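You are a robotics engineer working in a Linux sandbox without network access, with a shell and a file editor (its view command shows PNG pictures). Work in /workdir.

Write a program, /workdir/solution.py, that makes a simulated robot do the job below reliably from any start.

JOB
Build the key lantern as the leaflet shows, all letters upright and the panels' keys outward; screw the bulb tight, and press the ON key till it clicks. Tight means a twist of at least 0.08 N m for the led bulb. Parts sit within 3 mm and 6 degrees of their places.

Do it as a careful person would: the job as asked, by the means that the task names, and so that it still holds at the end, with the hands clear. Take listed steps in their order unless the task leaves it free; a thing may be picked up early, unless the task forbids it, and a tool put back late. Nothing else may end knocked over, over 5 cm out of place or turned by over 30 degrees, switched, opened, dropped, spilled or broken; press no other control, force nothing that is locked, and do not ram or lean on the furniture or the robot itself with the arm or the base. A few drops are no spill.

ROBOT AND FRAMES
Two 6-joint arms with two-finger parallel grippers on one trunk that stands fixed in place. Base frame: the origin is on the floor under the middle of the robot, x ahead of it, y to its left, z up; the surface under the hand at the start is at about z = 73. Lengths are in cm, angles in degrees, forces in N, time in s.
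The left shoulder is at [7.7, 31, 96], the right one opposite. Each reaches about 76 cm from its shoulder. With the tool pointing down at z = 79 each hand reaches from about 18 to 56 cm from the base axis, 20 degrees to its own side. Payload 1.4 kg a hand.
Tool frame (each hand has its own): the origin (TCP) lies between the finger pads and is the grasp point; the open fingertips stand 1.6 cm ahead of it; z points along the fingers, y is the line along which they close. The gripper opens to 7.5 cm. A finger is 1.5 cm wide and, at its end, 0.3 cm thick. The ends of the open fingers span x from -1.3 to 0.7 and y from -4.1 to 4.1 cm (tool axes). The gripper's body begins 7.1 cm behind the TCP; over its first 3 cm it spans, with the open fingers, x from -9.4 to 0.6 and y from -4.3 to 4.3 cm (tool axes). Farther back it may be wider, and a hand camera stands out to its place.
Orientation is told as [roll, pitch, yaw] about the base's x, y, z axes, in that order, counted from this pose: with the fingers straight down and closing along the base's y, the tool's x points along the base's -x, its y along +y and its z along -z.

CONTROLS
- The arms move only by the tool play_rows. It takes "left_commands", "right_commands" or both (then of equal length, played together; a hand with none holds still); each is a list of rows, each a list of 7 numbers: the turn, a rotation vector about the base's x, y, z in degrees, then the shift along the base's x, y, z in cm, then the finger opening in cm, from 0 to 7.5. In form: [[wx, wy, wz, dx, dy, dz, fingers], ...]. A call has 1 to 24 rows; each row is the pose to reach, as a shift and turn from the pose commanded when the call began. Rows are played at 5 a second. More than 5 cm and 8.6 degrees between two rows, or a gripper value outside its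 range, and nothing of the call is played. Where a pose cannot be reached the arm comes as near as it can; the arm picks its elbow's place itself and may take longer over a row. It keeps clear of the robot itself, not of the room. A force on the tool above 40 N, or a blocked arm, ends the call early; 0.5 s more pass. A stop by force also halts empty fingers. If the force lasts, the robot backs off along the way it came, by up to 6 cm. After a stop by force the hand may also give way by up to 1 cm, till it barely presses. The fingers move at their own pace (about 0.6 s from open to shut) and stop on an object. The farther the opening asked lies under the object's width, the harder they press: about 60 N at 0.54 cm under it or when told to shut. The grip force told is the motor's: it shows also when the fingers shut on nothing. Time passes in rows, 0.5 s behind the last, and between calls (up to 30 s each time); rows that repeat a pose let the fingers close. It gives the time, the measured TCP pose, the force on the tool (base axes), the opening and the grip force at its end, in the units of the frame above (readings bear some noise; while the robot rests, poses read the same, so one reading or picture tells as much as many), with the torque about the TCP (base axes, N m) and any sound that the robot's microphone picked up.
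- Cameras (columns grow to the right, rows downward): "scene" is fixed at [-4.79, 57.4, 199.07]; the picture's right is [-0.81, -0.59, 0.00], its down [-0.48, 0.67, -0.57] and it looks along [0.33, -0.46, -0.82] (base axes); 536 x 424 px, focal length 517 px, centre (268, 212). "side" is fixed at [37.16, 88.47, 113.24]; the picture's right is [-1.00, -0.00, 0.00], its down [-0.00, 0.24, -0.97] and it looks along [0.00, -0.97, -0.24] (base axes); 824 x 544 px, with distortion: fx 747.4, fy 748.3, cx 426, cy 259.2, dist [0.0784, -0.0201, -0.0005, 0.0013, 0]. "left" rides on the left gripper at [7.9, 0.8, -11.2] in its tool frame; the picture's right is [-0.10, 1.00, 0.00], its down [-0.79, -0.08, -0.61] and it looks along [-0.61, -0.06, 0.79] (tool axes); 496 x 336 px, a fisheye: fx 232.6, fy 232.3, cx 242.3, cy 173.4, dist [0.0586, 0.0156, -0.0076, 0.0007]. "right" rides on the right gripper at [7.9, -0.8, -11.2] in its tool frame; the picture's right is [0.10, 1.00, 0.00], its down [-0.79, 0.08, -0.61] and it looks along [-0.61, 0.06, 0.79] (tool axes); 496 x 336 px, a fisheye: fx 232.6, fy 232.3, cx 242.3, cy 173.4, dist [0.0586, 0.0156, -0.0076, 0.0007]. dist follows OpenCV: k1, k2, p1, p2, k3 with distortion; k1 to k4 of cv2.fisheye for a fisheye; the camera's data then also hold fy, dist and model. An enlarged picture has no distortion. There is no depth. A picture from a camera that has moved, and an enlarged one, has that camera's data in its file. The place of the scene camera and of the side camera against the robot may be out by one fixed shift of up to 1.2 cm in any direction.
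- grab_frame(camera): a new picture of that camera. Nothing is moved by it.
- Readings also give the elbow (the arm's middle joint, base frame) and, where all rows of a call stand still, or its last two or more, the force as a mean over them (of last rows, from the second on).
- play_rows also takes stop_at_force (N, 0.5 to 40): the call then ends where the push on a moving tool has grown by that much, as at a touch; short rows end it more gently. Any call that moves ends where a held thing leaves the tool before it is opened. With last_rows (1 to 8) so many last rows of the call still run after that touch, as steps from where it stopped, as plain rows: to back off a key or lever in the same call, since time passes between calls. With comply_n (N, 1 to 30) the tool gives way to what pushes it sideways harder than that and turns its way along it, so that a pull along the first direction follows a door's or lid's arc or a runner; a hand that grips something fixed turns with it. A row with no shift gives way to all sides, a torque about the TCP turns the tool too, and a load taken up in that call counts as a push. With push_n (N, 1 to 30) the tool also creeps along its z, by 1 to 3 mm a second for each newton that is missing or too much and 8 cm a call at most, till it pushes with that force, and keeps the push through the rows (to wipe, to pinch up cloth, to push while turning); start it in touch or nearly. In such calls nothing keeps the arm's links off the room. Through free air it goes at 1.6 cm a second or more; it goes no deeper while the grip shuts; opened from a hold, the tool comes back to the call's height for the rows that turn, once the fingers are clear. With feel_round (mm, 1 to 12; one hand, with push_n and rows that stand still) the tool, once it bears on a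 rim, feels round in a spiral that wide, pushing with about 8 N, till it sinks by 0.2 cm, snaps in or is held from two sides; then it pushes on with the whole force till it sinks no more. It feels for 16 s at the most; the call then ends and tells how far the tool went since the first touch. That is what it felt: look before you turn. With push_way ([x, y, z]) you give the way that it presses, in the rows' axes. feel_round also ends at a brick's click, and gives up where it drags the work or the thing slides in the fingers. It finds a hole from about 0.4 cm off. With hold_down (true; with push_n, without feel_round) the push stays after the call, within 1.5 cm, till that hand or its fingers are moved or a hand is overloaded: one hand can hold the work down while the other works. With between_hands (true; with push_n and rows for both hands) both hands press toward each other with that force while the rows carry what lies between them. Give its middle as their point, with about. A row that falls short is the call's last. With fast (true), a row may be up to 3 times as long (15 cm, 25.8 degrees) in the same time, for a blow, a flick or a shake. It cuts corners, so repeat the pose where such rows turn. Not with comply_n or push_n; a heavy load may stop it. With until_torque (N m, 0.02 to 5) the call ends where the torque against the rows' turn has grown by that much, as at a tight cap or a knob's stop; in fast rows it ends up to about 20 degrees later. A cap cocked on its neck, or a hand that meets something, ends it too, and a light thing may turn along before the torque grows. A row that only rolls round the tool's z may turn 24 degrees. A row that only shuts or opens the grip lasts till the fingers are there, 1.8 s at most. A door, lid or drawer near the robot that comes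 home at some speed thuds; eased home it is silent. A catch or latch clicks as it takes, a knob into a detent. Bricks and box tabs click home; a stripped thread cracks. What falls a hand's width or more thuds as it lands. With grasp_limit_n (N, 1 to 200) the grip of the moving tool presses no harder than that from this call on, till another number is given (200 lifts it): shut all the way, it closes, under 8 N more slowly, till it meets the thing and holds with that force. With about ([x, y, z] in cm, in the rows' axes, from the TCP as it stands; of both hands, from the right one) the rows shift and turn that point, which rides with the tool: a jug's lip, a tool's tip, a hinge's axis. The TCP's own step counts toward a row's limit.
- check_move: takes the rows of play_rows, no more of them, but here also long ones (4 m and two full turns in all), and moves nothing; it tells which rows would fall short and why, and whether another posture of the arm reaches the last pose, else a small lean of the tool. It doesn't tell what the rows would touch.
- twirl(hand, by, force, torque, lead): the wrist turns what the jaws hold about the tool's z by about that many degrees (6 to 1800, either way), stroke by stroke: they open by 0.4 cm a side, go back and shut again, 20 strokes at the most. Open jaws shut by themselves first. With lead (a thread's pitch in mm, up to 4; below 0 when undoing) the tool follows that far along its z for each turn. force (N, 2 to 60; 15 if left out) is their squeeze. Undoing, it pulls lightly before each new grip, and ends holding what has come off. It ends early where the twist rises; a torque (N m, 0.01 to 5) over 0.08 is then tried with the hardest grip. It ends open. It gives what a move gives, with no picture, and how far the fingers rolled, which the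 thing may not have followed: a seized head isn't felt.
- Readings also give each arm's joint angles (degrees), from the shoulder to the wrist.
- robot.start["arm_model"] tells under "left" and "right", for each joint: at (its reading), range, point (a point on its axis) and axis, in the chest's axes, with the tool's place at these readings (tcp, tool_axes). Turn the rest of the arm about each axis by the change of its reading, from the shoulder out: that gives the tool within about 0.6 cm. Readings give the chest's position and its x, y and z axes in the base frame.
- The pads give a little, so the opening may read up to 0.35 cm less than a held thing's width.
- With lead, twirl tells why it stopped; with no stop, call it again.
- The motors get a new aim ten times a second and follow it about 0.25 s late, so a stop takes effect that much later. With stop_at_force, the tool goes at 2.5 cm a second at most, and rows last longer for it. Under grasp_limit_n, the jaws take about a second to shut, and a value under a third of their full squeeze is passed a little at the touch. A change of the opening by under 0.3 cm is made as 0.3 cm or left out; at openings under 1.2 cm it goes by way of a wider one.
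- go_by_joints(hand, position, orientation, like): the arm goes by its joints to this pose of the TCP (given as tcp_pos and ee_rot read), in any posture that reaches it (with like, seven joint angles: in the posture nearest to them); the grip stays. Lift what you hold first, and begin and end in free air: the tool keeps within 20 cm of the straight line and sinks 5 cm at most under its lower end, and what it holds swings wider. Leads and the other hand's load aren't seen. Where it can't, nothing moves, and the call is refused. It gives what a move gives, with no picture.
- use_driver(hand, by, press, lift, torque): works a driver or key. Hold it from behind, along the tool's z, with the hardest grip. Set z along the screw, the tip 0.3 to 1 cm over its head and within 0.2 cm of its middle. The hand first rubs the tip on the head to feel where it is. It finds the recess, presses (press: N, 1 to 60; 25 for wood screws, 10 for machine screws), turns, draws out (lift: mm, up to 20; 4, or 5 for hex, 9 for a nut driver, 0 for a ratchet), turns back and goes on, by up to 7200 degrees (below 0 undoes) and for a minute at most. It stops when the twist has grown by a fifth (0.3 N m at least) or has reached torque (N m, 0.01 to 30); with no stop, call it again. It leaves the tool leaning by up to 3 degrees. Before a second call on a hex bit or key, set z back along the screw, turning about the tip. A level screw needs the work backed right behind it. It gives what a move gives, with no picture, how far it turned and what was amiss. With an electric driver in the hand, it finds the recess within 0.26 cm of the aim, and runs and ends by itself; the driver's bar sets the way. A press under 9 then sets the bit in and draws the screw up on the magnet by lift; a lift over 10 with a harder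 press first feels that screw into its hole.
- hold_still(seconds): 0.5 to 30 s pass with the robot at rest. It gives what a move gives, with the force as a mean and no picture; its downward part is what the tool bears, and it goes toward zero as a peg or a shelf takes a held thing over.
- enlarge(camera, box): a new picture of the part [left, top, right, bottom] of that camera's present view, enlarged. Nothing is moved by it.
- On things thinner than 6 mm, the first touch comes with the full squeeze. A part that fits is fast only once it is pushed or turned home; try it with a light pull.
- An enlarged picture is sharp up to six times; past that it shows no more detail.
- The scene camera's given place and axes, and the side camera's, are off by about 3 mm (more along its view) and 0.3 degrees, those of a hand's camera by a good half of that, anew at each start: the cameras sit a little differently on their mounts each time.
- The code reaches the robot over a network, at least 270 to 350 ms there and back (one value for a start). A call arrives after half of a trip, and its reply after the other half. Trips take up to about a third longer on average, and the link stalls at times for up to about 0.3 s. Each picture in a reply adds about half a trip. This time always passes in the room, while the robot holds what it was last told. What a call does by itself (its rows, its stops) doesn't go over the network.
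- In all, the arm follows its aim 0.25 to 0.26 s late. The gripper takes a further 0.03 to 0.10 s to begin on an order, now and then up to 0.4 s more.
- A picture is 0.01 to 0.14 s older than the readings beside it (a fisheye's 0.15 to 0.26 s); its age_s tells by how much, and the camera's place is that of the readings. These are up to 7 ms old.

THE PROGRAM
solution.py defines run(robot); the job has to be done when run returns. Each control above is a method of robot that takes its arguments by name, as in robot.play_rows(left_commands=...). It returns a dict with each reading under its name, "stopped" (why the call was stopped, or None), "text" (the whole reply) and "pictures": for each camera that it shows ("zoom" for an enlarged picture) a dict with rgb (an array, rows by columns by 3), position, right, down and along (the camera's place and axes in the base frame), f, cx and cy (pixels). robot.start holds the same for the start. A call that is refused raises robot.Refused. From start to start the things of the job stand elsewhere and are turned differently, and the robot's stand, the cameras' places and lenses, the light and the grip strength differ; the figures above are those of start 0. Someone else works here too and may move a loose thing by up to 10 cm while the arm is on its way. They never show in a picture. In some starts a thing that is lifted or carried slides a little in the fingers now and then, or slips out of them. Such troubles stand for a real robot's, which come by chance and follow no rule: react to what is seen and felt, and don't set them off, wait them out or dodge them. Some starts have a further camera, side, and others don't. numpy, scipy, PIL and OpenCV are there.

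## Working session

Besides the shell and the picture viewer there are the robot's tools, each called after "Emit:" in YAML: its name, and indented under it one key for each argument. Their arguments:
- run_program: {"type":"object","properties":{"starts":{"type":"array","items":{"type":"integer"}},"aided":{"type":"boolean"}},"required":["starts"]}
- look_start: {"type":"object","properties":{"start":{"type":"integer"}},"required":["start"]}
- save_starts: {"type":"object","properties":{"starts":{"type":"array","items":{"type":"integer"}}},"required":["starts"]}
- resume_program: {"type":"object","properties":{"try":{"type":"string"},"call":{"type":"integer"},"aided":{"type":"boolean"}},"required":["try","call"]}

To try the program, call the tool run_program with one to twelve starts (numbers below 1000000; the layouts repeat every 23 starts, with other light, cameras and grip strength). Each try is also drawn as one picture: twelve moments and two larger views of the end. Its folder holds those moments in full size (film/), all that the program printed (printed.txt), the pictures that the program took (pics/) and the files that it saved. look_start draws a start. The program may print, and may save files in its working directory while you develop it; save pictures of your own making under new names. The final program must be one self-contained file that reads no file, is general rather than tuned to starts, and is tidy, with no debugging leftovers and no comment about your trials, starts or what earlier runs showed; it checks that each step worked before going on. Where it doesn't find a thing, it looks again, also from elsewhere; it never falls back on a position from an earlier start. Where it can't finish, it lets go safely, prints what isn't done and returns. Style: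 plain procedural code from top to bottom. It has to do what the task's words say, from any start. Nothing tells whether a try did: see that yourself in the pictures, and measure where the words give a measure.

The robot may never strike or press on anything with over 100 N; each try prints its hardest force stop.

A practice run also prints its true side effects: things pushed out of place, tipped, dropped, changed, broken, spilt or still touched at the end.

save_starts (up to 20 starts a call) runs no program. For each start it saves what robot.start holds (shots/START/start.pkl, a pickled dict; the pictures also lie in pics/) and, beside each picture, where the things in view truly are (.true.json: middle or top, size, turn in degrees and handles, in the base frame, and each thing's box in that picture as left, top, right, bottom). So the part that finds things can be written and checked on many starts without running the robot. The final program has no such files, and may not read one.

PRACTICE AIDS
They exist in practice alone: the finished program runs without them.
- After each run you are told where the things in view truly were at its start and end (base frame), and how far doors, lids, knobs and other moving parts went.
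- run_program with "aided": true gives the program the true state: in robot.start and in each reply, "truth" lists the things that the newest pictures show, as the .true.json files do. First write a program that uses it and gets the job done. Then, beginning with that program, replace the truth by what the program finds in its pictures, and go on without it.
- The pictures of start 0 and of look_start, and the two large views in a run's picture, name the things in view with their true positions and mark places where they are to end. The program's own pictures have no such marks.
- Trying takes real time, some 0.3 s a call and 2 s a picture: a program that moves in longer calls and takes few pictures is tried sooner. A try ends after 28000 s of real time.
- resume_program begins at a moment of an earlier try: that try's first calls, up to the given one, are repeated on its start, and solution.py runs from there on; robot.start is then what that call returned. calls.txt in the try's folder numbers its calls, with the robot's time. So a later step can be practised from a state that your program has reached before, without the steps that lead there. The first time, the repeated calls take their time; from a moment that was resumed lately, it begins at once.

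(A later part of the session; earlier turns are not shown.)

```bash
cd /workdir && cat src/80_planning.py
```

```text
# ---------------------------------------------------------------- choosing grips and places

def pinches(name, width, points, spins, tilts, depths, gaps, force, leans=(np.eye(4),)):
    """Tool poses on a thing. Its points lie at a depth along the fingers, which tilt about their closing line.

    A hand may also come leaning against such a pose, and the thing then turns into line as it is taken.
    """
    poses = products(points, turn(z=spins), turn(y=-np.asarray(tilts)), DOWN, shift(z=-np.asarray(depths)))
    costs = np.resize(8 * (np.asarray(depths) - depths[0]), len(poses))
    balls, own = hand_balls(width + 0.3), scene_of([(shift(), item) for item in SHAPES[name]["bounds"]])
    free = clearance(carry(poses, balls[:, :3]), balls[:, 3], own) > (-1 if name == "bulb" else 0.1)
    return SimpleNamespace(width=width, force=force, poses=poses[free], costs=costs[free], gaps=gaps, leans=np.array(leans))


FLIPS = turn(x=[0, 180])
GRIPS = {
    "plinth": pinches("plinth", 2.6, shift(z=1.55), range(0, 360, 20), (0, 10, 20), (1.1,), (0.9,), 200),
    "keycap": pinches("keycap", 1.75, shift(z=0.7), range(0, 360, 90), range(-80, 110, 8), (1.1, 1.35), (0.7, 0.4), 30,
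                      products(turn(x=(0, -10, 10, -20, 20)), turn(z=(0, -12, 12, -24, 24)))),
    "bulb": pinches("bulb", 3.5, products(turn(z=range(0, 360, 15)), turn(x=(0, -20, 20, -40, 40))), (0,), range(-90, 110, 12),
                    (0.4,), (0.9, 0.5), 25),
    "tube": pinches("tube", 5.0, products(FLIPS, shift(z=(2.6, 1))), range(0, 360, 15), range(-30, 100, 10), (0,), (1.1, 0.6), 25,
                    turn(z=(0, -12, 12, -22, 22))),
    "post": pinches("post 1", 1.8, shift(z=(9.7, 8.9)), range(0, 360, 90), range(-30, 95, 6), (0.3, 1.0), (0.8,), 50,
                    turn(x=(0, -4, 4, -8, 8))),
    "panel": pinches("panel 1", 0.41, shift((-2.4, -1.2, 0, 1.2, 2.4), 0, 9.9), (0, 180), range(-30, 66, 5), (0.6, 1.1), (0.8,), 50,
                     turn(x=(0, -3, 3, -6, 6, -9, 9))),
    "frame": pinches("frame", 2.7, products(QUARTERS, shift((-1.5, 0, 1.5), 4.95, 0.7)), (0, 180), range(-14, 50, 7), (1.15, 1.4),
                     (0.8, 0.5), 200),
    "roof": pinches("roof", 1.8, shift(z=2.05), range(0, 360, 15), range(-16, 50, 8), (0.8, 1.1), (0.8,), 50)}

# How high the hand waits over a thing, and lifts it; and from how high the thing is lowered into its place.
RISES = {"plinth": (2.5, 2.5), "keycap": (2.5, 2.5), "bulb": (4, 3), "tube": (4, 8), "post": (4, 3.2),
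         "panel": (3.8, 13.2), "frame": (2.5, 2.5), "roof": (2.5, 2.5)}

# Where the parts sit on the plinth.
SEATS = {"keycap": shift(*SWITCH, 0.5)[None], "bulb": products(shift(z=5.8), turn(z=range(0, 360, 20))),
         "tube": products(shift(z=4), turn(z=range(0, 360, 20)), FLIPS), "post": products(QUARTERS, shift(-5, -5)),
         "panel": products(QUARTERS, shift(y=-5)), "frame": products(shift(z=11.2), QUARTERS),
         "roof": products(shift(z=12.4), QUARTERS)}


def efforts(hand, tools, rise, opening=None, scene=None):
    """How hard it is for an arm to have its tool at each pose and a rise above it."""
    costs = np.full(tools.shape[:-2], np.inf)
    likely = (tools[..., 2, 2] < -0.05) & (np.abs(tools[..., 2, 1]) < 0.56)
    tools = tools[likely]
    (low, margin), (high, other) = reach(hand, tools), reach(hand, shift(z=rise) @ tools)
    margin = np.minimum(margin, other)
    found = np.where(margin > 2, 50 * np.exp(-np.abs(margin) / 7) + 0.15 * tilt_of(tools @ DOWN), np.inf)
    for joints in (low, high) if scene else ():
        possible = np.isfinite(found)
        if possible.any():
            centres, radii = arm_balls(hand, joints[possible], opening)
            room = clearance(centres, radii * 1.12, scene, 1.5)
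            found[possible] += np.where(room > 0.05, 25 * np.exp(-np.abs(room) / 0.4), np.inf)
    costs[likely] = found + 20 * np.abs(tools[:, 2, 1])
    return costs


def takings(name, hand, scene):
    """For each grip, the least cost of taking a thing where it is, and the tool's pose on it and opening for that."""
    grips, rise = GRIPS[kind(name)], RISES[kind(name)][0]
    ways = [(lean, gap) for lean in grips.leans for gap in grips.gaps if gap == grips.gaps[0] or np.trace(lean) > 3.95]
    costs = np.array([efforts(hand, where(name) @ grips.poses @ lean, rise, grips.width + 2 * gap, scene)
                      + 6 * norm(turn_of(lean)) ** 0.6 + 30 * (grips.gaps[0] - gap) for lean, gap in ways])
    leans, gaps = (np.array(column)[costs.argmin(0)] for column in zip(*ways))
    return costs.min(0) + grips.costs, grips.poses @ leans, grips.width + 2 * gaps


def settings(name, hand, poses, held, rise, scene=None):
    """The costs of letting go of a thing at each pose, held by each grip."""
    grips = GRIPS[kind(name)]
    return efforts(hand, poses[:, None] @ held, rise, grips.width + 2 * grips.gaps[-1], scene)


def on_table(points, inset=0.0):
    """Whether points lie among the boards and the plinth, where the table is sure to be."""
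    corners = [carry(where(name), skin(SHAPES[name]["bounds"][:1]))[:, :2] for name in SUPPORTS]
    planes = ConvexHull(np.concatenate(corners)).equations
    return (points[..., :2] @ planes[:, :2].T + planes[:, 2] < -inset).all(-1)


def free_places(name, poses, gap):
    """Sets resting poses down on what is under them, and tells which are level there and clear of all else."""
    points = carry(poses, skin(SHAPES[name]["bounds"]))
    heights = ground(points + unit(points - points.mean(1, keepdims=True)) * 0.8, name)
    points[..., 2] += heights.max(1, keepdims=True)
    others = scene_of([(where(other), bounds) for other in things() if other != name for bounds in SHAPES[other]["bounds"][other in SUPPORTS[1:]:]])
    free = (clearance(points, 0.0, others) > gap) & (np.ptp(heights, axis=1) == 0) & on_table(points.mean(1), min(size_of(name), 5))
    return shift(z=heights.max(1)) @ poses, free


def stopovers(name, count=150):
    """Poses in which a thing can be let go on its way, and those into which it then settles."""
    rests = np.array(RESTS[name][0])
    rests = {"keycap": np.r_[rests[[0] * 6], rests[1] @ QUARTERS], "tube": products(rests[[0, 0, 3]], FLIPS)}.get(name, rests[:1])
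    x, y, yaw, spin = random.uniform((28, -50, 0, 0), (56, 40, 360, 360), (4000, 4)).T
    settled = shift(x, y) @ turn(z=yaw) @ rests[random.integers(len(rests), size=4000)] @ turn(z=spin * (name in ("bulb", "tube")))
    settled, free = free_places(name, settled, 2.5)
    settled, points = settled[free][:count], skin(SHAPES[name]["bounds"])
    axes = QUARTERS[random.integers(4, size=len(settled))]
    leans = random.choice((0, 1), len(settled)) * {"keycap": 25, "tube": 18}.get(name, 0) * (np.abs(settled[:, 2, 2]) > 0.9)
    poses = settled @ axes @ turn(x=leans) @ inverse(axes)
    poses[:, 2, 3] += carry(settled, points)[..., 2].min(1) - carry(poses, points)[..., 2].min(1)
    return poses, settled


def waypoints(name, goals, scene):
    """Stopovers for a thing, each with the cost of bringing it from there to a goal in one or two moves."""
    grips, (lift, rise) = GRIPS[kind(name)], RISES[kind(name)]
    poses, settled = stopovers(name)
    held = grips.poses[random.permutation(len(grips.poses))[:250]]
    take = np.array([settings(name, hand, settled, held, lift, scene) for hand in HANDS])
    leave = np.array([settings(name, hand, poses, held, lift, scene) for hand in HANDS])
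    finish = np.array([settings(name, hand, goals, held, rise, scene).min(0) for hand in HANDS])
    costs = 40 + (take + finish[:, None]).min((0, 2))
    onward = (leave + costs[:, None]).min(1, initial=np.inf)
    return poses, settled, np.minimum(costs, 60 + (take + onward[:, None]).min((0, 2)))


def plan_pick(name, goals, direct=True):
    """The hand, its pose on a thing and its opening that bring the thing to a goal most easily, maybe by stopovers."""
    scene, held = obstacles(None, [name]), GRIPS[kind(name)].poses
    options, stops = [(hand, *takings(name, hand, scene)) for hand in HANDS], None
    best = SimpleNamespace(cost=np.inf)
    for detour in (False, True) if direct else (True,):
        if detour and best.cost > 70 and name != "plinth":
            stops = waypoints(name, goals, scene)
        for hand, costs, tools, openings in options:
            able = np.argsort(costs)[:min(np.isfinite(costs).sum(), 300)]
            onward = onward_costs(name, hand, held[able], goals if direct else goals[:0], stops, scene)
            totals = costs[able] + onward.min(0, initial=np.inf)
            if totals.min(initial=np.inf) < best.cost:
                grip = able[totals.argmin()]
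                best = SimpleNamespace(cost=totals.min(), hand=hand, tool=tools[grip], held=held[grip], opening=openings[grip], stops=stops)
    if not np.isfinite(best.cost):
        raise Trouble(f"no way to bring the {name} to its place")
    return best


def onward_costs(name, hand, held, goals, stops, scene):
    """The costs of going on to each goal and then to each stopover, for each grip."""
    lift, rise = RISES[kind(name)]
    costs = [settings(name, hand, goals, held, rise, scene)]
    if stops:
        costs.append(settings(name, hand, stops[0], held, lift, scene) + stops[2][:, None])
    return np.concatenate(costs)


def key_presses():
    """Poses of the shut fingers on the keycap, in the plinth's frame."""
    leans = [turn(z=heading) @ turn(x=tilt) for tilt in (7, 14) for heading in range(0, 360, 45)]
    return products(SEATS["keycap"] @ shift(z=1.37), [np.eye(4)] + leans, turn(z=range(0, 360, 30)), DOWN, shift(-0.1, 0, -1.6))


def least_pairing(costs, allowed):
    """The pairing of parts (rows) with seats (columns) that costs least, for each table of costs."""
    orders = np.array([order for order in itertools.permutations(range(4)) if allowed[range(4), order].all()])
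    totals = np.minimum(costs, 300)[..., range(4), orders].sum(-1)
    return orders[totals.argmin(-1)], totals.min(-1)


def seats_allowed(names):
    """Any post fits any corner. Cream panels go on the switch's side and the back, and red ones on the sides."""
    return np.array([[names is POSTS or world.notes["red"][name] == bool(seat % 2) for seat in range(4)] for name in names])


def direct_costs(names, plinths, scene=None):
    """The cost of bringing each of some like parts to each seat in one move, by pose of the plinth."""
    seats, held, rise = SEATS[kind(names[0])], GRIPS[kind(names[0])].poses, RISES[kind(names[0])][1]
    seats, least = seats[::len(seats) // 5 + 1], np.inf
    for hand in HANDS:
        starts = np.array([takings(name, hand, obstacles(None, [name]))[0] for name in names])
        able = random.permutation(np.flatnonzero(starts.min(0) < 70))[:400 if len(plinths) == 1 else 40 * len(names) + 20]
        ends = settings(names[0], hand, products(plinths, seats), held[able], rise, scene)
        ends = ends.reshape(len(plinths), 1, len(seats), -1)
        least = np.minimum(least, (starts[:, None, able] + ends).min(-1, initial=np.inf))
    return least


def building_costs(plinths):
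    """How hard the rest of the job is with the plinth at each pose."""
    total = sum(least_pairing(direct_costs(names, plinths), seats_allowed(names))[1] for names in (POSTS, PANELS))
    for name in ("keycap", "tube", "frame", "roof"):
        upright = GRIPS[name].poses[tilt_of(GRIPS[name].poses @ DOWN) < 42]
        upright = upright[random.permutation(len(upright))[:80]]
        ends = np.min([settings(name, hand, plinths @ SEATS[name][0], upright, RISES[name][1]).min(1) for hand in HANDS], 0)
        total = total + np.minimum(np.minimum(direct_costs([name], plinths).min((1, 2)), ends + 30), 300)
    turning = [np.sort(efforts(hand, plinths[:, None] @ SEATS["bulb"] @ DOWN, 3))[:, 4:9].mean(1) for hand in HANDS]
    pressing = [efforts(hand, plinths[:, None] @ key_presses()[::5], 3).min(1) for hand in HANDS]
    return total + np.minimum(np.min(turning, 0), 300) + np.minimum(np.min(pressing, 0), 300)


def building_site():
    """Where the plinth should stand for the arms to reach every seat."""
    now, scene = where("plinth"), obstacles(None, ["plinth"])
    loose = scene_of([(where(name), bounds) for name in things() if name not in STANDING for bounds in SHAPES[name]["bounds"]])
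    starts = {hand: takings("plinth", hand, scene)[0] for hand in HANDS}
    best, spread = now, np.array([8, 9, 200])
    for count in (260, 60):
        x, y, yaw = random.normal(size=(20 * count, 3)).T * spread[:, None]
        poses = shift(best[0, 3] + x, best[1, 3] + y) @ turn(z=yaw_of(best) + yaw) @ RESTS["plinth"][0][0]
        poses, free = free_places("plinth", poses, 1.0)
        poses = np.r_[[now, best], poses[free & (poses[:, 2, 3] < now[2, 3] + 0.5)][:count]]
        moving = np.min([(starts[hand] + settings("plinth", hand, poses, GRIPS["plinth"].poses, 2.5)).min(1) for hand in HANDS], 0)
        crowding = 25 * np.exp(-clearance(carry(poses, skin(SHAPES["plinth"]["bounds"][:1])), 0.0, loose, 8.0) / 2)
        costs = building_costs(poses) + crowding + (moving + 15) * (norm(poses - now, axis=(1, 2)) > 0)
        best, spread = poses[costs.argmin()], np.array([1.5, 1.5, 8])
    report("site", None, None, [*best[:2, 3], yaw_of(best), costs.min(), costs[0]])
    return best
```

```bash
cd /workdir && cat src/90_skills.py src/95_job.py
```

```text
# ---------------------------------------------------------------- taking and putting

# For each part: the height over its seat at which it first meets something, the height under which it is
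# surely guided, and the force that pushes it home.
FITS = {"keycap": (0.5, 0.25, 2), "bulb": (0.5, 0.25, 2), "tube": (0.8, 0.4, 5), "post": (2.0, 1.55, 6),
        "panel": (12.35, 10.8, 3), "frame": (1.15, 0.6, 6), "roof": (0.7, 0.35, 3)}
THREAD, PITCH = 0.9, 0.3  # how far the bulb screws down, and how far in one turn


def glance(hand, name):
    """Measures a thing that stands still, and those round it, from where the hand is. Returns the quality."""
    view = photograph(hand, middle_of(name), size_of(name) + 3)
    review(view, name)
    return refit(view, name, 0.4, 0.05)


def gripping(hand, name):
    width = GRIPS[kind(name)].width
    return max(width - 0.5, 0.2) < world.arms[hand].width < width + 0.3


def check_hold(hand, name, seat=None):
    """Measures how a thing sits in the fingers, where it may slide, and how it stands to its seat."""
    if not gripping(hand, name):
        raise Trouble(f"the {name} is not in the fingers")
    view = photograph(hand, (middle_of(name) + where(name)[:3, 3]) / 2, size_of(name) + 5)
    if refit(view, name, (0.2, 0.8, 0.3), (0.08, 0.01, 0.08), where(hand)) < 0.45:
        raise Trouble(f"the {name} has shifted in the fingers")
    seen = review(view)
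    if seat is not None and "plinth" not in seen:
        report("lost", "plinth", view)
        examine("plinth")
        return False
    return True


def tool_for(name, pose):
    """The tool's pose that has a held thing at a pose."""
    return pose @ inverse(world.poses[name])


def go_to(hand, tool, opening=None):
    joints, margin = reach(hand, tool)
    if margin < 0:
        raise Trouble(f"the {hand} arm cannot reach")
    park(OTHER[hand])
    travel(hand, joints, opening)


def take(name, plan):
    """Grips a thing as planned and lifts it."""
    hand, (lift, rise) = plan.hand, RISES[kind(name)]
    go_to(hand, shift(z=lift) @ where(name) @ plan.tool, plan.opening)
    for height in (0.6 * lift, 0):
        before = where(name)
        if glance(hand, name) < 0.5 or name != "bulb" and norm(turn_of(inverse(before) @ where(name))[:2 + (name != "tube")]) > 8:
            raise Trouble(f"the {name} is not as it was")
        settle(hand, shift(z=height) @ where(name) @ plan.tool)
    fingers(hand, 0, GRIPS[kind(name)].force)
    off = inverse(where(name) @ plan.held) @ where(hand)
    report("closed", name, None, [world.arms[hand].width, *off[:3, 3], *turn_of(off)])
    if not gripping(hand, name):
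        fingers(hand, plan.opening)
        straight(hand, shift(z=lift) @ where(hand))
        raise Trouble(f"the fingers missed the {name}")
    lift = max(lift, rise - misfit(name, SEATS[kind(name)][0])[2, 3]) if world.parents[name] == "plinth" else lift
    held = plan.held @ shift(off[0, 3], 0, off[2, 3]) @ turn(y=turn_of(off)[1])
    assume(name, hand, inverse(held), (0.7, 2, 1.5), (0.15, 0.05, 0.15), where(hand))
    straight(hand, shift(z=lift) @ where(hand))
    check_hold(hand, name)


def let_go(hand, name, parent, pose=None):
    """Opens the fingers and lifts the hand off a thing, which stays as it is or settles into a pose."""
    grips = GRIPS[kind(name)]
    fingers(hand, grips.width + 2 * grips.gaps[-1])
    hand_over(name, parent)
    if pose is None:
        loosen(name, 0.7, 0.08)
    else:
        assume(name, parent, pose, (0.1, 0.1, 2) if name == "plinth" else 4, (0.3, 0.3, 0.05))
    straight(hand, shift(z=RISES[kind(name)][0]) @ where(hand))


def put_down(hand, name, pose, settled):
    """Sets a held thing down on the table or a board."""
    go_to(hand, tool_for(name, shift(z=RISES[kind(name)][0]) @ pose))
    check_hold(hand, name)
    settle(hand, tool_for(name, shift(z=0.7) @ pose))
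    straight(hand, tool_for(name, shift(z=-0.15) @ pose), 0.3)
    let_go(hand, name, None, settled)
    examine(name)


def misfit(name, seat):
    """A thing's pose against a seat, in the plinth's axes about the seat."""
    centre = shift(*seat[:3, 3])
    return inverse(where("plinth") @ centre) @ where(name) @ inverse(seat) @ centre


def offsets(name, seat):
    """How far the lowest points of a thing lie from their places in a seat, in the plinth's axes."""
    points = skin(SHAPES[name]["bounds"])
    points = points[carry(seat, points)[:, 2] < carry(seat, points)[:, 2].min() + 0.1]
    return carry(inverse(where("plinth")) @ where(name), points) - carry(seat, points)


def note(tag, name, seat):
    m = offsets(name, seat)
    report(tag, name, None, [*m.mean(0)[:2], m[:, 2].max(), *turn_of(misfit(name, seat))])


def bear(hand, name, seat, heights, down, aside=(0, 0)):
    """Leads a held thing through heights over its seat, while it pushes down and aside. Returns the height it has."""
    poses = where("plinth") @ shift(z=heights) @ seat
    path, margin = reach(hand, tool_for(name, poses))
    if margin.min() < 0:
        raise Trouble(f"the {hand} arm cannot reach")
    forces = np.c_[np.broadcast_to(aside, (len(path), 2)), -np.broadcast_to(down, len(path))] @ where("plinth")[:3, :3].T
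    pushes = [give(hand, path[-1], force, poses[-1][:3, 3]) for force in forces]
    play(hand, aims_for(hand, path) + bearing(hand, path[-1]) + pushes)
    if not gripping(hand, name):
        raise Trouble(f"the {name} is not in the fingers")
    return offsets(name, seat)[:, 2].max()


def enter(hand, name, seat):
    """Brings a held thing from above into the mouth of its seat. Tells whether it got in."""
    first, guided, _ = FITS[kind(name)]
    for height in (0.7, 0.45):
        if not check_hold(hand, name, seat):
            return False
        settle(hand, tool_for(name, where("plinth") @ shift(z=first + height) @ seat), 0.12)
    note("hover", name, seat)
    heights = np.r_[np.linspace(first + 0.35, guided - 0.2, 5 + int(4 * (first - guided))), np.full(3, guided - 0.2)]
    height = bear(hand, name, seat, heights, np.r_[np.zeros(len(heights) - 4), 0.3, 0.7, 1, 1])
    note("landed", name, seat)
    for _ in range(3):
        if height < guided - 0.2:
            return True
        renew_slack(hand, np.full(6, 6))
        if not check_hold(hand, name, seat):
            return False
        off = offsets(name, seat)
        note("seen", name, seat)
        if off[:, 2].max() < guided:
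            return True
        nudges = np.outer((0.4, 0.8, 1.2, 1.6, 2, 2.2, 1.2, 0, 0), -unit(off.mean(0)[:2]))
        height = bear(hand, name, seat, np.full(len(nudges), guided - 0.2), 1.0, nudges)
        note("nudged", name, seat)
    return height < guided - 0.1


def sink(hand, name, seat):
    """Pushes a held thing down its seat, rocking it where it sticks. Tells whether it got home."""
    force, height, sticking = FITS[kind(name)][2], offsets(name, seat)[:, 2].max(), 0
    while sticking < 3:
        goal, turns = max(height - 2.8, 0), np.linspace(0, 4 * np.pi, 17)
        if sticking:
            height = bear(hand, name, seat, np.full(17, goal), force, 1.2 * np.sin(turns / 4)[:, None] * np.c_[np.cos(turns), np.sin(turns)])
        else:
            heights = np.r_[np.linspace(height, goal, 2 + int(1.5 * height - 1.5 * goal)), np.full(4 * (goal == 0), goal)]
            height = bear(hand, name, seat, heights, np.where(heights > 0, 0.7, force))
        note("sunk", name, seat)
        if goal == 0 and height < 0.3:
            bear(hand, name, seat, np.zeros(2), (force / 2, 0))
            return True
        sticking = sticking + 1 if height > goal + 1 or goal == 0 else 0
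    return False


def insert(hand, name, seat):
    """Lowers a held thing into a seat, pushes it home and lets go."""
    for attempt in range(6):
        top = tool_for(name, where("plinth") @ shift(z=RISES[kind(name)][1]) @ seat)
        if norm(offsets(name, seat).mean(0)[:2]) > 2 or attempt == 0:
            go_to(hand, top)
        else:
            straight(hand, top)
        if enter(hand, name, seat) and sink(hand, name, seat):
            return let_go(hand, name, "plinth")
    straight(hand, tool_for(name, where("plinth") @ shift(z=RISES[kind(name)][1]) @ seat))
    raise Trouble(f"the {name} does not go into its place")


def deliver(hand, name, seats, stops):
    """Takes a held thing into the easiest of some seats, or to a stopover."""
    held, scene = inverse(world.poses[name])[None], obstacles(None, [name])
    costs = onward_costs(name, hand, held, where("plinth") @ seats, stops, scene)[:, 0]
    if not np.isfinite(costs).any():
        raise Trouble(f"the {hand} hand finds no place for the {name}")
    best = costs.argmin()
    report("onward", name, None, (int(best), len(seats), round(costs.min())))
    if best < len(seats):
        insert(hand, name, seats[best])
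    else:
        put_down(hand, name, stops[0][best - len(seats)], stops[1][best - len(seats)])


def move(name, seats, direct=True):
    """Moves a thing once: into a seat, or to a stopover on the way there."""
    plan = plan_pick(name, where("plinth") @ seats, direct)
    report("plan", name, None, (plan.hand, round(plan.cost), round(tilt_of(where(name) @ plan.tool @ DOWN)), bool(plan.stops)))
    take(name, plan)
    deliver(plan.hand, name, seats if direct else seats[:0], plan.stops)
    return plan.hand


def free_hands():
    """After a mishap: sets down what a hand still holds, and forgets where a thing is that it has lost."""
    for hand in HANDS:
        for name in children(hand):
            if gripping(hand, name):
                stops = waypoints(name, where("plinth") @ SEATS[kind(name)], obstacles(None, [name]))
                deliver(hand, name, SEATS[kind(name)][:0], (*stops[:2], np.minimum(stops[2], 200)))
            else:
                forget(name)


# ---------------------------------------------------------------- the snap and the screw

def heard(sound):
    return any(sound in line for line in world.notes["reply"]["text"].splitlines() if line.startswith("heard"))


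def press_key():
    """Presses the ON key with shut fingers until it clicks."""
    tools = key_presses()
    costs = np.array([efforts(hand, where("plinth") @ tools, 3, 0, obstacles(None, ["keycap"])) for hand in HANDS])
    side, index = np.unravel_index((costs + tilt_of(tools @ DOWN)).argmin(), costs.shape)
    hand, tool = HANDS[side], tools[index]
    go_to(hand, shift(z=3) @ where("plinth") @ tool, 0)
    for height in (1.0, 0.3):
        glance(hand, "keycap")
        off = shift(*offsets("keycap", SEATS["keycap"][0]).mean(0)[:2], height)
        settle(hand, where("plinth") @ off @ tool, 0.1)
    top = where(hand)
    for force in (8, 16, 23, 30):
        take_readings(world.robot.play_rows(**{f"{hand}_commands": [[0] * 7] * 8}, push_n=force))
        clicked = heard("snap") or heard("click")
        if clicked:
            break
    report("pressed", None, None, (force, clicked, (where(hand) - top)[:3, 3]))
    take_charge(hand)
    straight(hand, shift(z=2) @ top)
    loosen("keycap", 1, 0.08)
    glance(hand, "keycap")
    note("pressed", "keycap", SEATS["keycap"][0])
    if not clicked:
        raise Trouble("the ON key has not clicked")


def turning_tools(height, angles):
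    """Upright grips on the bulb, turned clockwise by some angles and down its thread."""
    return where("plinth") @ SEATS["bulb"][0] @ shift(z=height - PITCH * (angles - angles[0]) / 360) @ turn(z=-angles) @ DOWN @ shift(z=-0.3)


def longest_stroke():
    """The hand that can turn the bulb farthest in one go, and the angles of that stroke."""
    angles, scene, strokes = np.arange(0, 720, 8), obstacles(None, ["bulb"]), []
    for hand in HANDS:
        tools = np.concatenate([turning_tools(-THREAD, angles[[index]]) for index in range(len(angles))])
        easy = efforts(hand, tools, 4, 5.2, scene) < 25
        strokes += [(hand, angles[first:first + np.argmin(np.r_[easy[first:first + 24], False])]) for first in range(45)]
    hand, angles = max(strokes, key=lambda stroke: len(stroke[1]))
    if len(angles) < 6:
        raise Trouble("no hand can turn the bulb")
    return hand, angles


def twist(hand, height, angles):
    """Turns the gripped bulb. Returns the torque at the end, or infinity where a torque stopped the turn."""
    path = reach(hand, turning_tools(height, angles))[0]
    aims = aims_for(hand, np.r_[path[1:], path[-1:], path[-1:]]) + give(hand, path[-1], np.array([0, 0, -2]), where(hand)[:3, 3])
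    return np.inf if play(hand, aims, until_torque=0.25) else world.notes["reply"][f"{hand}_torque"][2]


def screw_bulb():
    """Screws the bulb down stroke by stroke, until it is low and resists a further turn."""
    hand, angles = longest_stroke()
    go_to(hand, turning_tools(3.5, angles)[0], 5.2)
    heights = []
    for _ in range(2500 // (angles[-1] - angles[0])):
        loosen("plinth", (0, 0, 1), (0.1, 0.1, 0))
        loosen("bulb", 0.2, (0.03, 0.03, 0.15))
        if glance(hand, "bulb") < 0.5:
            raise Trouble("the bulb is not in its socket")
        heights.append(misfit("bulb", SEATS["bulb"][0])[2, 3])
        if len(heights) * (angles[-1] - angles[0]) > 900 and heights[-1] > -0.15:
            break
        settle(hand, turning_tools(heights[-1], angles)[0])
        fingers(hand, 0, 16)
        torque = twist(hand, heights[-1], angles[:-1])
        got = np.interp(yaw_of(turning_tools(0, angles)[0] @ inverse(where(hand))) % 360, (0, 300, 360), (0, 300, 0)) + angles[0]
        further = twist(hand, heights[-1] - PITCH * (got - angles[0]) / 360, got + np.array([0, 4, 8, 10])) if torque > 0.12 else 0
        report("stroke", "bulb", None, [heights[-1], got - angles[0], torque, further])
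        fingers(hand, 5.2)
        back = angles[angles <= got][::-1]
        drive(hand, reach(hand, shift(z=0.3) @ np.concatenate([turning_tools(heights[-1], back[[index]]) for index in range(len(back))]))[0])
        if further > 0.17 and heights[-1] - PITCH * (got - angles[0]) / 360 < 0.15 - THREAD:
            straight(hand, shift(z=4) @ where(hand))
            return
    straight(hand, shift(z=4) @ where(hand))
    raise Trouble("the bulb is not tight")

# ---------------------------------------------------------------- the job

LOOSE = ("keycap", "bulb", "tube", "frame", "roof")
FASTENINGS = {"keycap": press_key, "bulb": screw_bulb}


def seat_of(name, seats):
    """The seat that a thing sits in, if any."""
    for seat in seats if known(name) and world.parents[name] == "plinth" else ():
        off, angles = offsets(name, seat), turn_of(misfit(name, seat))
        if name in ("bulb", "tube"):
            off = misfit(name, seat)[None, :3, 3] * (1, 1, name == "tube" or misfit(name, seat)[2, 3] > 0)
            angles = tilt_of(misfit(name, seat))
        if norm(off.mean(0)[:2]) < 0.45 and np.abs(off[:, 2]).max() < 0.33 and norm(angles) < 5 + 10 * (name == "bulb"):
            return seat
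    return None


def clear_off(name):
    """Sets aside the loose things that lean on a thing."""
    scene = scene_of([(where(name), bounds) for bounds in SHAPES[name]["bounds"]])
    for other in LOOSE:
        if other != name and known(other) and world.parents[other] is None and 3 < tilt_of(where(other)) % 90 < 87:
            points = carry(where(other), skin(SHAPES[other]["bounds"]))
            points = points[points[:, 2] > ground(points, name) + 0.5]
            if other != "bulb" and clearance(points, 0.0, scene) < 0.3:
                report("leans", other, None, name)
                move(other, SEATS[other], direct=False)


def persist(step, name, *arguments):
    """Tries a step until it has worked, and looks at its thing anew after each mishap."""
    mishaps = 0
    while True:
        try:
            if mishaps:
                free_hands()
                examine(name)
            return step(name, *arguments)
        except Trouble as trouble:
            report("TROUBLE", name, None, str(trouble))
            mishaps += 1
            if mishaps > 6:
                raise


def place_plinth(name):
    """Moves the plinth to where the arms reach all its seats, unless it stands so already."""
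    site = building_site()
    if not np.allclose(site, where(name)):
        clear_off(name)
        plan = plan_pick(name, site[None])
        take(name, plan)
        put_down(plan.hand, name, site, site)


def install(name, seats):
    """Brings a part into one of some seats by as many moves as it takes, and fastens it."""
    for _ in range(6):
        seat = seat_of(name, seats)
        if seat is not None:
            assume(name, "plinth", seat if name not in FASTENINGS else world.poses[name], 0.4, 0.05)
            FASTENINGS.get(name, lambda: None)()
            world.placed[name] = seat
            report("DONE", name)
            return
        clear_off(name)
        hand = move(name, seats)
        if world.parents[name] == "plinth" and (glance(hand, name) < 0.5 or seat_of(name, seats) is None):
            examine(name)
        note("left", name, min(seats, key=lambda seat: np.abs(offsets(name, seat)).max()))
    raise Trouble(f"the {name} does not stay in its place")


def build():
    fill_racks()
    find([*STANDING, *LOOSE])
    for name in ("plinth", *LOOSE):
        examine(name)
    for board in SUPPORTS[1:]:
        read_rack(board)
    report("SURVEYED")
    persist(place_plinth, "plinth")
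    report("DONE", "plinth")
    assemble()


def assemble():
    for names in (["keycap"], ["bulb"], ["tube"], POSTS, PANELS, ["frame"], ["roof"]):
        seats = SEATS[kind(names[0])]
        if len(names) > 1:
            allowed = seats_allowed(names)
            for row, name in enumerate(names):
                allowed[row] &= [name not in world.placed or np.allclose(seat, world.placed[name]) for seat in seats]
            order = least_pairing(direct_costs(names, where("plinth")[None])[0], allowed)[0]
        for row, name in enumerate(names):
            if name not in world.placed:
                persist(install, name, seats[[order[row]]] if len(names) > 1 else seats)


def run(robot):
    wake_up(robot)
    try:
        build()
    except Trouble as trouble:
        missing = [name for name in (*LOOSE, *POSTS, *PANELS) if name not in world.placed]
        print(f"Stopped: {trouble}. Not done: {', '.join(missing)}.")
    for hand in HANDS:
        park(hand)
```

```bash
cd /workdir && cat dev/lib.py dev/main.py dev/sub.py dev/l.sh dev/w.py dev/v.py dev/r1.py dev/p1.py
```

```text
"""Loads the program's parts into this module, with drawing helpers for development."""
import glob as _glob, os, sys, time, pickle, json
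from PIL import Image
for _f in sorted(_glob.glob(os.environ.get('SRC','/workdir/src')+'/*.py')): exec(compile(open(_f).read(),_f,'exec'),globals())
np.set_printoptions(precision=2,suppress=True,linewidth=220)
def overlay(view,names=None,k=1.5):
    im=cv2.resize(view['rgb'],None,fx=k,fy=k,interpolation=cv2.INTER_CUBIC)
    for n in names or things():
        P,D,_=edge_samples(view,n)
        if not len(P): continue
        at,no,_=imaged(view,in_camera(view,n),P,D); off,sure=nearest_edges(view,at,no,3)
        for u,nn,o,s in zip(at,no,off,sure):
            t=nn[::-1]*(1,-1)*1.5
            cv2.line(im,tuple(int(v) for v in ((u-t)*k-.5)*16),tuple(int(v) for v in ((u+t)*k-.5)*16),(0,255,0) if s>.4 and abs(o)<1.5 else (0,80,255),1,cv2.LINE_AA,4)
    return im
def sheet(ims,cols=3,path='/workdir/m.png',labels=None):
    h=max(m.shape[0] for m in ims); w=max(m.shape[1] for m in ims); W=np.zeros((h*((len(ims)+cols-1)//cols),w*min(cols,len(ims)),3),np.uint8)
    for i,m in enumerate(ims):
        W[i//cols*h:i//cols*h+m.shape[0],i%cols*w:i%cols*w+m.shape[1]]=m
        if labels: cv2.putText(W,str(labels[i]),(i%cols*w+3,i//cols*h+14),0,.5,(0,255,255),1,cv2.LINE_AA)
    Image.fromarray(W).save(path)
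def remake(v):
    return {**v,'image':cv2.GaussianBlur(8*np.sqrt(v['rgb'].astype(np.float32)+4),(0,0),1.0),'maps':{}}
def slim(v): return {k:x for k,x in v.items() if k not in('image','maps','colours')}
def state():
    import copy
    arms={h:{k:(v if k!='lens' else {**v,'rgb':np.broadcast_to(np.uint8(0),v['rgb'].shape[:2]+(0,))}) for k,v in vars(a).items()} for h,a in world.arms.items()}
    return copy.deepcopy((snapshot(),arms,world.placed,{k:v for k,v in world.notes.items() if k!='reply'}))
def set_state(s):
    import copy
    s=copy.deepcopy(s)
    if np.shape(s[0][2]['left'])==(3,6):
        k=np.r_[0:18,21:39,42:SIZE]; C=np.zeros((SIZE,SIZE)); C[np.ix_(k,k)]=s[0][3]; s=((s[0][0],s[0][1],{h:np.r_[e.ravel(),0,0,0] for h,e in s[0][2].items()},C),*s[1:])
    restore(s[0]); world.arms={h:SimpleNamespace(**a) for h,a in s[1].items()}; world.placed=s[2]; world.notes=s[3]
TRUE={'plinth':'plinth','post board':'post board','panel board':'panel board','keycap':'keycap','bulb':'bulb','tube':'tube','frame':'frame','roof':'roof'}
def layout_truth(s):
    th=[]
    for s2 in (s%23,s%23+23):
        for f in _glob.glob(f'/workdir/shots/{s2}/pics/*.true.json'):
            for t in json.load(open(f))['things']:
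                if not any(u['name']==t['name'] and norm(np.subtract(u['centre'],t['centre']))<2 for u in th): th.append(t)
    return th
MID={'plinth':(0,-1.6,-.5),'post board':(0,0,.6),'panel board':(0,0,1.0),'keycap':(0,0,.68),'frame':(0,0,.6),'roof':(0,0,.85),'tube':(0,0,0),'bulb':(0,0,-1.1),'post':(0,0,5.15),'panel':(0,-.5,5.5)}
def mid(n): return carry(where(n),[MID.get(n) or MID[n.split()[0]]])[0]
def true_pose(n,t): return shift(*t['centre'])@turn(z=t['yaw'])@shift(*-np.array(MID.get(n) or MID[n.split()[0]]))
LOG=[]
def report(tag,name=None,view=None,info=None):
    """development log: every call of report() is stripped from the final program"""
    r=world.notes.get('reply',{}); LOG.append((f'{tag} {name}',slim(view) if view else None,state(),info,r.get('t'),r.get('truth')))
    with open('log.txt','a') as f: print('%3d c%s t=%.0f'%(len(LOG)-1,world.notes.get('calls'),r.get('t',0)),tag,name or '',np.array(info) if isinstance(info,list) and info and isinstance(info[0],float) else info if info is not None else '',file=f)
    with open('log.stream','ab') as f: pickle.dump(LOG[-1],f)
    LOG[-1]=None
def read_log(run):
    out=[]
    with open(f'/workdir/runs/{run}/log.stream','rb') as f:
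        while True:
            try: out.append(pickle.load(f))
            except Exception: return out
class Counted:
    """the robot, counting calls as calls.txt does"""
    def __init__(s,r,n=0): s.__dict__.update(r=r,n=n,start=r.start,Refused=r.Refused)
    def __getattr__(s,k):
        def f(**a):
            s.n+=1; world.notes['calls']=s.n; r=getattr(s.r,k)(**a)
            with open('texts.txt','a') as o: print(s.n,k,{x:y for x,y in a.items() if 'commands' not in x},[len(y) for x,y in a.items() if 'commands' in x],' | '.join(l for l in r.get('text','').split('\n') if not any(w in l for w in('joint angles','elbow','chest','truth')))[:900],file=o)
            return r
        return f
def begin(robot):
    """wakes up, or takes the state of an earlier run (resume.txt: 'run logindex') when resumed"""
    if robot.start['t']<0.5: wake_up(Counted(robot)); return False
    for line in open('/workdir/resume.txt'):
        run,i=line.split()
        if run.split('start')[1]==os.getcwd().split('start')[1].split('_')[0]: break
    e=read_log(run)[int(i)]; set_state(e[2]); world.robot=Counted(robot,world.notes['calls']); world.notes['reply']=robot.start
    return True
import sys,os; sys.path.insert(0,'/workdir/dev')
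import lib
from lib import *
import traceback
def run(robot):
    resumed=begin(robot); t=time.process_time()
    try:
        if not resumed: build()
        else:
            if not world.notes.get('sited',True): persist(place_plinth,'plinth')
            free_hands() if os.path.exists('/workdir/free') else None; assemble()
        for h in HANDS: park(h)
    except Exception: print(traceback.format_exc()[-500:])
    print('cpu',round(time.process_time()-t),'placed',len(world.placed))
def sub(f,a,b,n=1):
    import glob
    f=glob.glob('/workdir/src/'+f+'*')[0] if f[0].isdigit() else f
    s=open(f).read(); assert a in s,(f,a); open(f,'w').write(s.replace(a,b) if n==0 else s.replace(a,b,n))
def put(f,name,text):
    """replaces a top-level function (text '' deletes it)"""
    import glob,re
    f=glob.glob('/workdir/src/'+f+'*')[0]; s=open(f).read(); i=s.index('def '+name+'('); m=re.search(r'\n\n\n(?=\S)',s[i:]); j=i+m.end() if m else len(s)
    open(f,'w').write((s[:i]+(text.strip('\n')+'\n\n\n' if text else '')+s[j:]).rstrip('\n')+'\n')
#!/bin/bash
# l.sh RUN [from] [to]: the log without routine lines
awk -v a=${2:-0} -v b=${3:-99999} '$1>=a && $1<=b' /workdir/runs/$1/log.txt | grep -v -E ' wide |refit .*\[ *(0\.[6-9][0-9]*|1\.) +1\. |hover|closed|sunk|onward' | sed 's/  */ /g' | cut -c1-130
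from lib import *
# usage: w.py RUNPREFIX COLS SCALE start:idx ...
ims=[];lab=[];C={}
for a in sys.argv[4:]:
    s,ii=a.split(':'); r=f'{sys.argv[1]}_start{s}'; L=C.setdefault(r,None) or read_log(r); C[r]=L
    for i in ii.split(','):
        n,v,st=L[int(i)][:3]; set_state(st); k=float(sys.argv[3])
        ims.append(overlay(remake(v),k=k) if not os.environ.get('RAW') else cv2.resize(v['rgb'],None,fx=k,fy=k,interpolation=cv2.INTER_AREA)); lab.append(f'{s}:{i} {n}')
sheet(ims,int(sys.argv[2]),labels=lab)
from lib import *
L=read_log(sys.argv[1]); ims=[];lab=[]
for i in map(int,sys.argv[4:]) if len(sys.argv)>4 else range(len(L)):
    n,v,s=L[i][:3]
    if v is None: continue
    set_state(s); k=float(sys.argv[3]); ims.append(overlay(remake(v),k=k) if not os.environ.get('RAW') else cv2.resize(v['rgb'],None,fx=k,fy=k,interpolation=cv2.INTER_AREA)); lab.append(f'{i} {n}')
sheet(ims,int(sys.argv[2]),labels=lab)
from lib import *
import lib
lib.report=lambda *a:None
L=read_log('022_start5'); set_state(L[-1][2])
n='keycap'; print(where(n), [ (m,middle_of(m).round(1)) for m in things() if kind(m)==m])
scene=obstacles(None,[n])
for h in HANDS:
    c,t,o=takings(n,h,scene); print(h,np.sort(c)[:10])
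    c,t,o=takings(n,h,None); print(h,np.sort(c)[:10])
t=time.time(); st=waypoints(n,where('plinth')@SEATS[n],scene); print(len(st[0]),np.sort(st[2])[:10],time.time()-t)
from lib import *
import lib
lib.report=lambda *a:None
def offline(s,seed=0):
    """a world from a layout's truth, without a robot"""
    rs=np.random.default_rng(seed+s); th=layout_truth(s); g=lambda n:[t for t in th if n in t['name']]
    world.poses.clear(); world.parents.clear(); world.covariance=np.zeros((SIZE,SIZE)); world.notes.clear(); world.notes.update(taken=set(),unseen=[]); world.placed={}
    for h in HANDS:
        world.errors[h]=np.zeros(21); world.errors[h]=rs.multivariate_normal(np.zeros(21),first_doubt(h))
        world.arms[h]=SimpleNamespace(read=np.zeros(6),side=np.zeros(6),width=7.5); world.arms[h].read=station(h,24,50,12,100); assume(CAMERAS[h],h,shift(7.9,.8,-11.2)@turn(y=-37.6)@turn(z=90),.1,.1)
    for n in TRUE:
        if not g(n):
            t=g('cream')[0]; ts=g('key panel'); c=np.mean([t['centre'] for t in ts],0); P=shift(c[0],c[1],73.9)@turn(z=t['yaw'])@shift(5,.65); assume(n,None,P,.1,.1); continue
        t=g(n)[0]; own=np.array(MID[n]); a=t['yaw']
        P=shift(*t['centre'])@turn(z=a if t['tilt']<1 else rs.uniform(0,360))@turn(x=t['tilt'])@(QUARTERS[rs.integers(4)] if n=='keycap' and t['tilt']>1 else np.eye(4))@shift(*-own)
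        assume(n,None,P,.1,.1)
        if n in('bulb','tube','keycap','roof','frame'):
            world.poses[n][2,3]+=max(0,73-carry(P,skin(SHAPES[n]['bounds']))[:,2].min()-(.4 if n=='bulb' else 0))
    B={b:where(b) for b in SUPPORTS[1:]}; fill_racks(); [assume(b,None,P,.1,.1) for b,P in B.items()]; assume('leaflet',None,shift(max(66,g('plinth')[0]['centre'][0]+19),-5,73)@turn(z=-87)@turn(x=-27),1,1)
if __name__=='__main__':
  print({k:len(g.poses) for k,g in GRIPS.items()})
  for s in range(23):
    offline(s); line=''
    for n in ('plinth','keycap','bulb','tube',*POSTS,*PANELS,'frame','roof'):
        t=time.time(); c=both_efforts(n,where(n)[None],RISES[kind(n)][0],obstacles(None,[n]))[0]
        line+=' %s %s'%(n[:2]+n[-1]*(n!=kind(n)),'/'.join('%2.0f'%min(x,99) for x in c.min(1)))
    print('%2d'%s,line)
```

```bash
cd /workdir && dev/l.sh 029_start1 | tail -70; ls runs/029_start1; cat runs/029_start1/printed.txt | tail
```

```text
 34 c61 t=103 rack panel 4 (np.float64(25.5), np.False_, (4, np.float64(0.0)))
 35 c61 t=103 SURVEYED 
 36 c61 t=103 site [ 43.46 -1.96 18.5 260.86 577.91]
 37 c61 t=103 leans tube plinth
 38 c61 t=103 plan tube ('right', 62, 40, True)
 45 c83 t=148 identify tube [ 0.94 26.03 26.03 1. ]
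 51 c103 t=182 identify plinth [ 0.85 68.51 46.36 1. ]
 52 c103 t=182 DONE plinth 
 53 c103 t=182 plan keycap ('right', 18, 1, False)
 54 c105 t=186 refit keycap [0.8 4. 8.01 8.66 8.17]
 55 c108 t=189 refit keycap [0.77 4. 7.38 7.8 6.63]
 62 c124 t=213 landed keycap [-0.05 0.04 -0.19 0.07 -0.08 -0.08]
 65 c129 t=220 left keycap [-0.04 -0.01 0.16 -0.75 0.44 -0.23]
 67 c135 t=230 refit keycap [ 0.78 12. 4.96 4.95 5.1 ]
 68 c139 t=239 pressed (23, True, array([ 0.31, 0.08, -0.68]))
 70 c142 t=242 pressed keycap [ 0.05 -0.08 0.14 -0.09 -0.6 -0.53]
 71 c142 t=242 DONE keycap 
 72 c142 t=242 plan bulb ('left', 27, 19, False)
 81 c166 t=286 landed bulb [-0.03 -0.28 0.13 -0.89 0.04 -0.05]
 83 c167 t=286 seen bulb [ 0.08 -0.3 0.23 -0.97 -0.12 -0.06]
 86 c172 t=294 left bulb [-0.08 -0.02 0.17 -0.09 0.29 -0.35]
 88 c182 t=326 stroke bulb [ 0.03 175.64 0.07 0. ]
 90 c190 t=346 stroke bulb [ -0.08 175.43 0.05 0. ]
 92 c197 t=365 stroke bulb [ -0.21 175.83 0.07 0. ]
 93 c200 t=372 refit bulb [0.81 4. 4.01 5.13 5.12]
 94 c204 t=384 stroke bulb [ -0.33 175.56 0.06 0. ]
 96 c212 t=404 stroke bulb [ -0.48 175.51 0.07 0. ]
 98 c221 t=424 stroke bulb [ -0.63 175.38 0.1 0. ]
100 c230 t=441 stroke bulb [-0.77 27.59 inf inf]
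101 c233 t=447 DONE bulb 
102 c233 t=447 plan tube ('right', 7, 1, False)
111 c252 t=480 landed tube [ 0.24 0.09 0.9 0.04 -0.51 -0.12]
113 c253 t=480 seen tube [ 0.34 0.2 0.91 -0.06 -0.51 -0.21]
114 c254 t=484 nudged tube [ 0.29 -0.09 0.99 0.16 -0.64 -0.27]
116 c255 t=484 seen tube [ 0.34 0.19 0.93 0.05 -0.62 -0.07]
117 c256 t=487 nudged tube [ 0.25 -0.04 0.86 0.06 -0.58 -0.01]
119 c257 t=487 seen tube [ 0.34 0.19 0.92 0.02 -0.56 0.1 ]
120 c258 t=491 nudged tube [ 0.23 -0.01 0.95 0.04 -0.56 0.09]
124 c267 t=506 landed tube [-0.14 -0.23 0.1 -0.34 0.13 0.27]
127 c272 t=512 left tube [0.03 0.01 0.11 0.01 0.09 0.33]
128 c272 t=512 DONE tube 
129 c272 t=512 plan post 1 ('right', 12, 30, False)
130 c275 t=521 refit post 1 [ 0.75 12. 5.63 23.82 24.6 ]
131 c279 t=526 refit post 1 [ 0.78 4. 27.46 27.96 25.67]
133 c285 t=537 TROUBLE post 1 the fingers missed the post 1
134 c287 t=541 refit post 1 [ 0.75 4. 2.97 25.57 19.59]
135 c287 t=541 plan post 1 ('right', 12, 31, False)
142 c299 t=560 lost plinth 
143 c301 t=563 identify plinth [ 0.59 22.06 13.43 1. ]
144 c304 t=572 identify plinth [ 0.6 24.41 24.41 1. ]
145 c306 t=578 identify plinth [ 0.57 19.55 19.55 0.97]
146 c308 t=583 identify plinth [ 0.59 23.5 15.05 0.94]
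147 c310 t=590 identify plinth [ 0.56 17.66 17.66 1. ]
148 c312 t=594 identify plinth [ 0.65 24.81 24.81 1. ]
150 c315 t=602 lost plinth 
151 c317 t=606 identify plinth [ 0.64 29.66 24.53 0.91]
152 c319 t=612 identify plinth [ 0.61 24.81 19.44 1. ]
153 c321 t=618 identify plinth [ 0.65 31.58 31.58 1. ]
154 c323 t=621 identify plinth [ 0.57 18.72 18.72 0.97]
155 c325 t=621 identify plinth [ 0.56 17.47 17.47 0.97]
158 c331 t=635 identify plinth [ 0.64 36.13 24.86 1. ]
159 c333 t=641 identify plinth [ 0.55 15.42 15.16 1. ]
160 c335 t=644 identify plinth [0.5 6.35 6.35 1. ]
161 c337 t=644 identify plinth [ 0.15 -8.81 -8.81 0.66]
164 c342 t=656 identify plinth [ 0.63 34.51 23.35 1. ]
165 c344 t=662 identify plinth [0.5 8.11 8.11 1. ]
166 c346 t=667 identify plinth [ 0.56 17.36 15.41 1. ]
167 c348 t=667 identify plinth [ 0.56 17.23 16.8 1. ]
170 c353 t=677 identify plinth [ 0.64 35.12 23.78 1. ]
171 c353 t=677 TROUBLE post 1 cannot make out how the plinth lies
calls.txt
film
film.png
log.stream
log.txt
pics
printed.txt
solution.py
texts.txt
ere("plinth") @ SEATS[kind(name)], obstacles(None, [name]))
  File "/workdir/src/80_planning.py", line 113, in waypoints
    poses, settled = stopovers(name)
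                     ~~~~~~~~~^^^^^^
  File "/workdir/src/80_planning.py", line 98, in stopovers
    rests = {"keycap": np.r_[rests[[0] * 6], rests[1] @ QUARTERS], "tube": products(rests[[0, 0, 3]], FLIPS)}.get(name, rests[:1])
                                             ~~~~~^^^
IndexError: index 1 is out of bounds for axis 0 with size 1

cpu 55 placed 3
```

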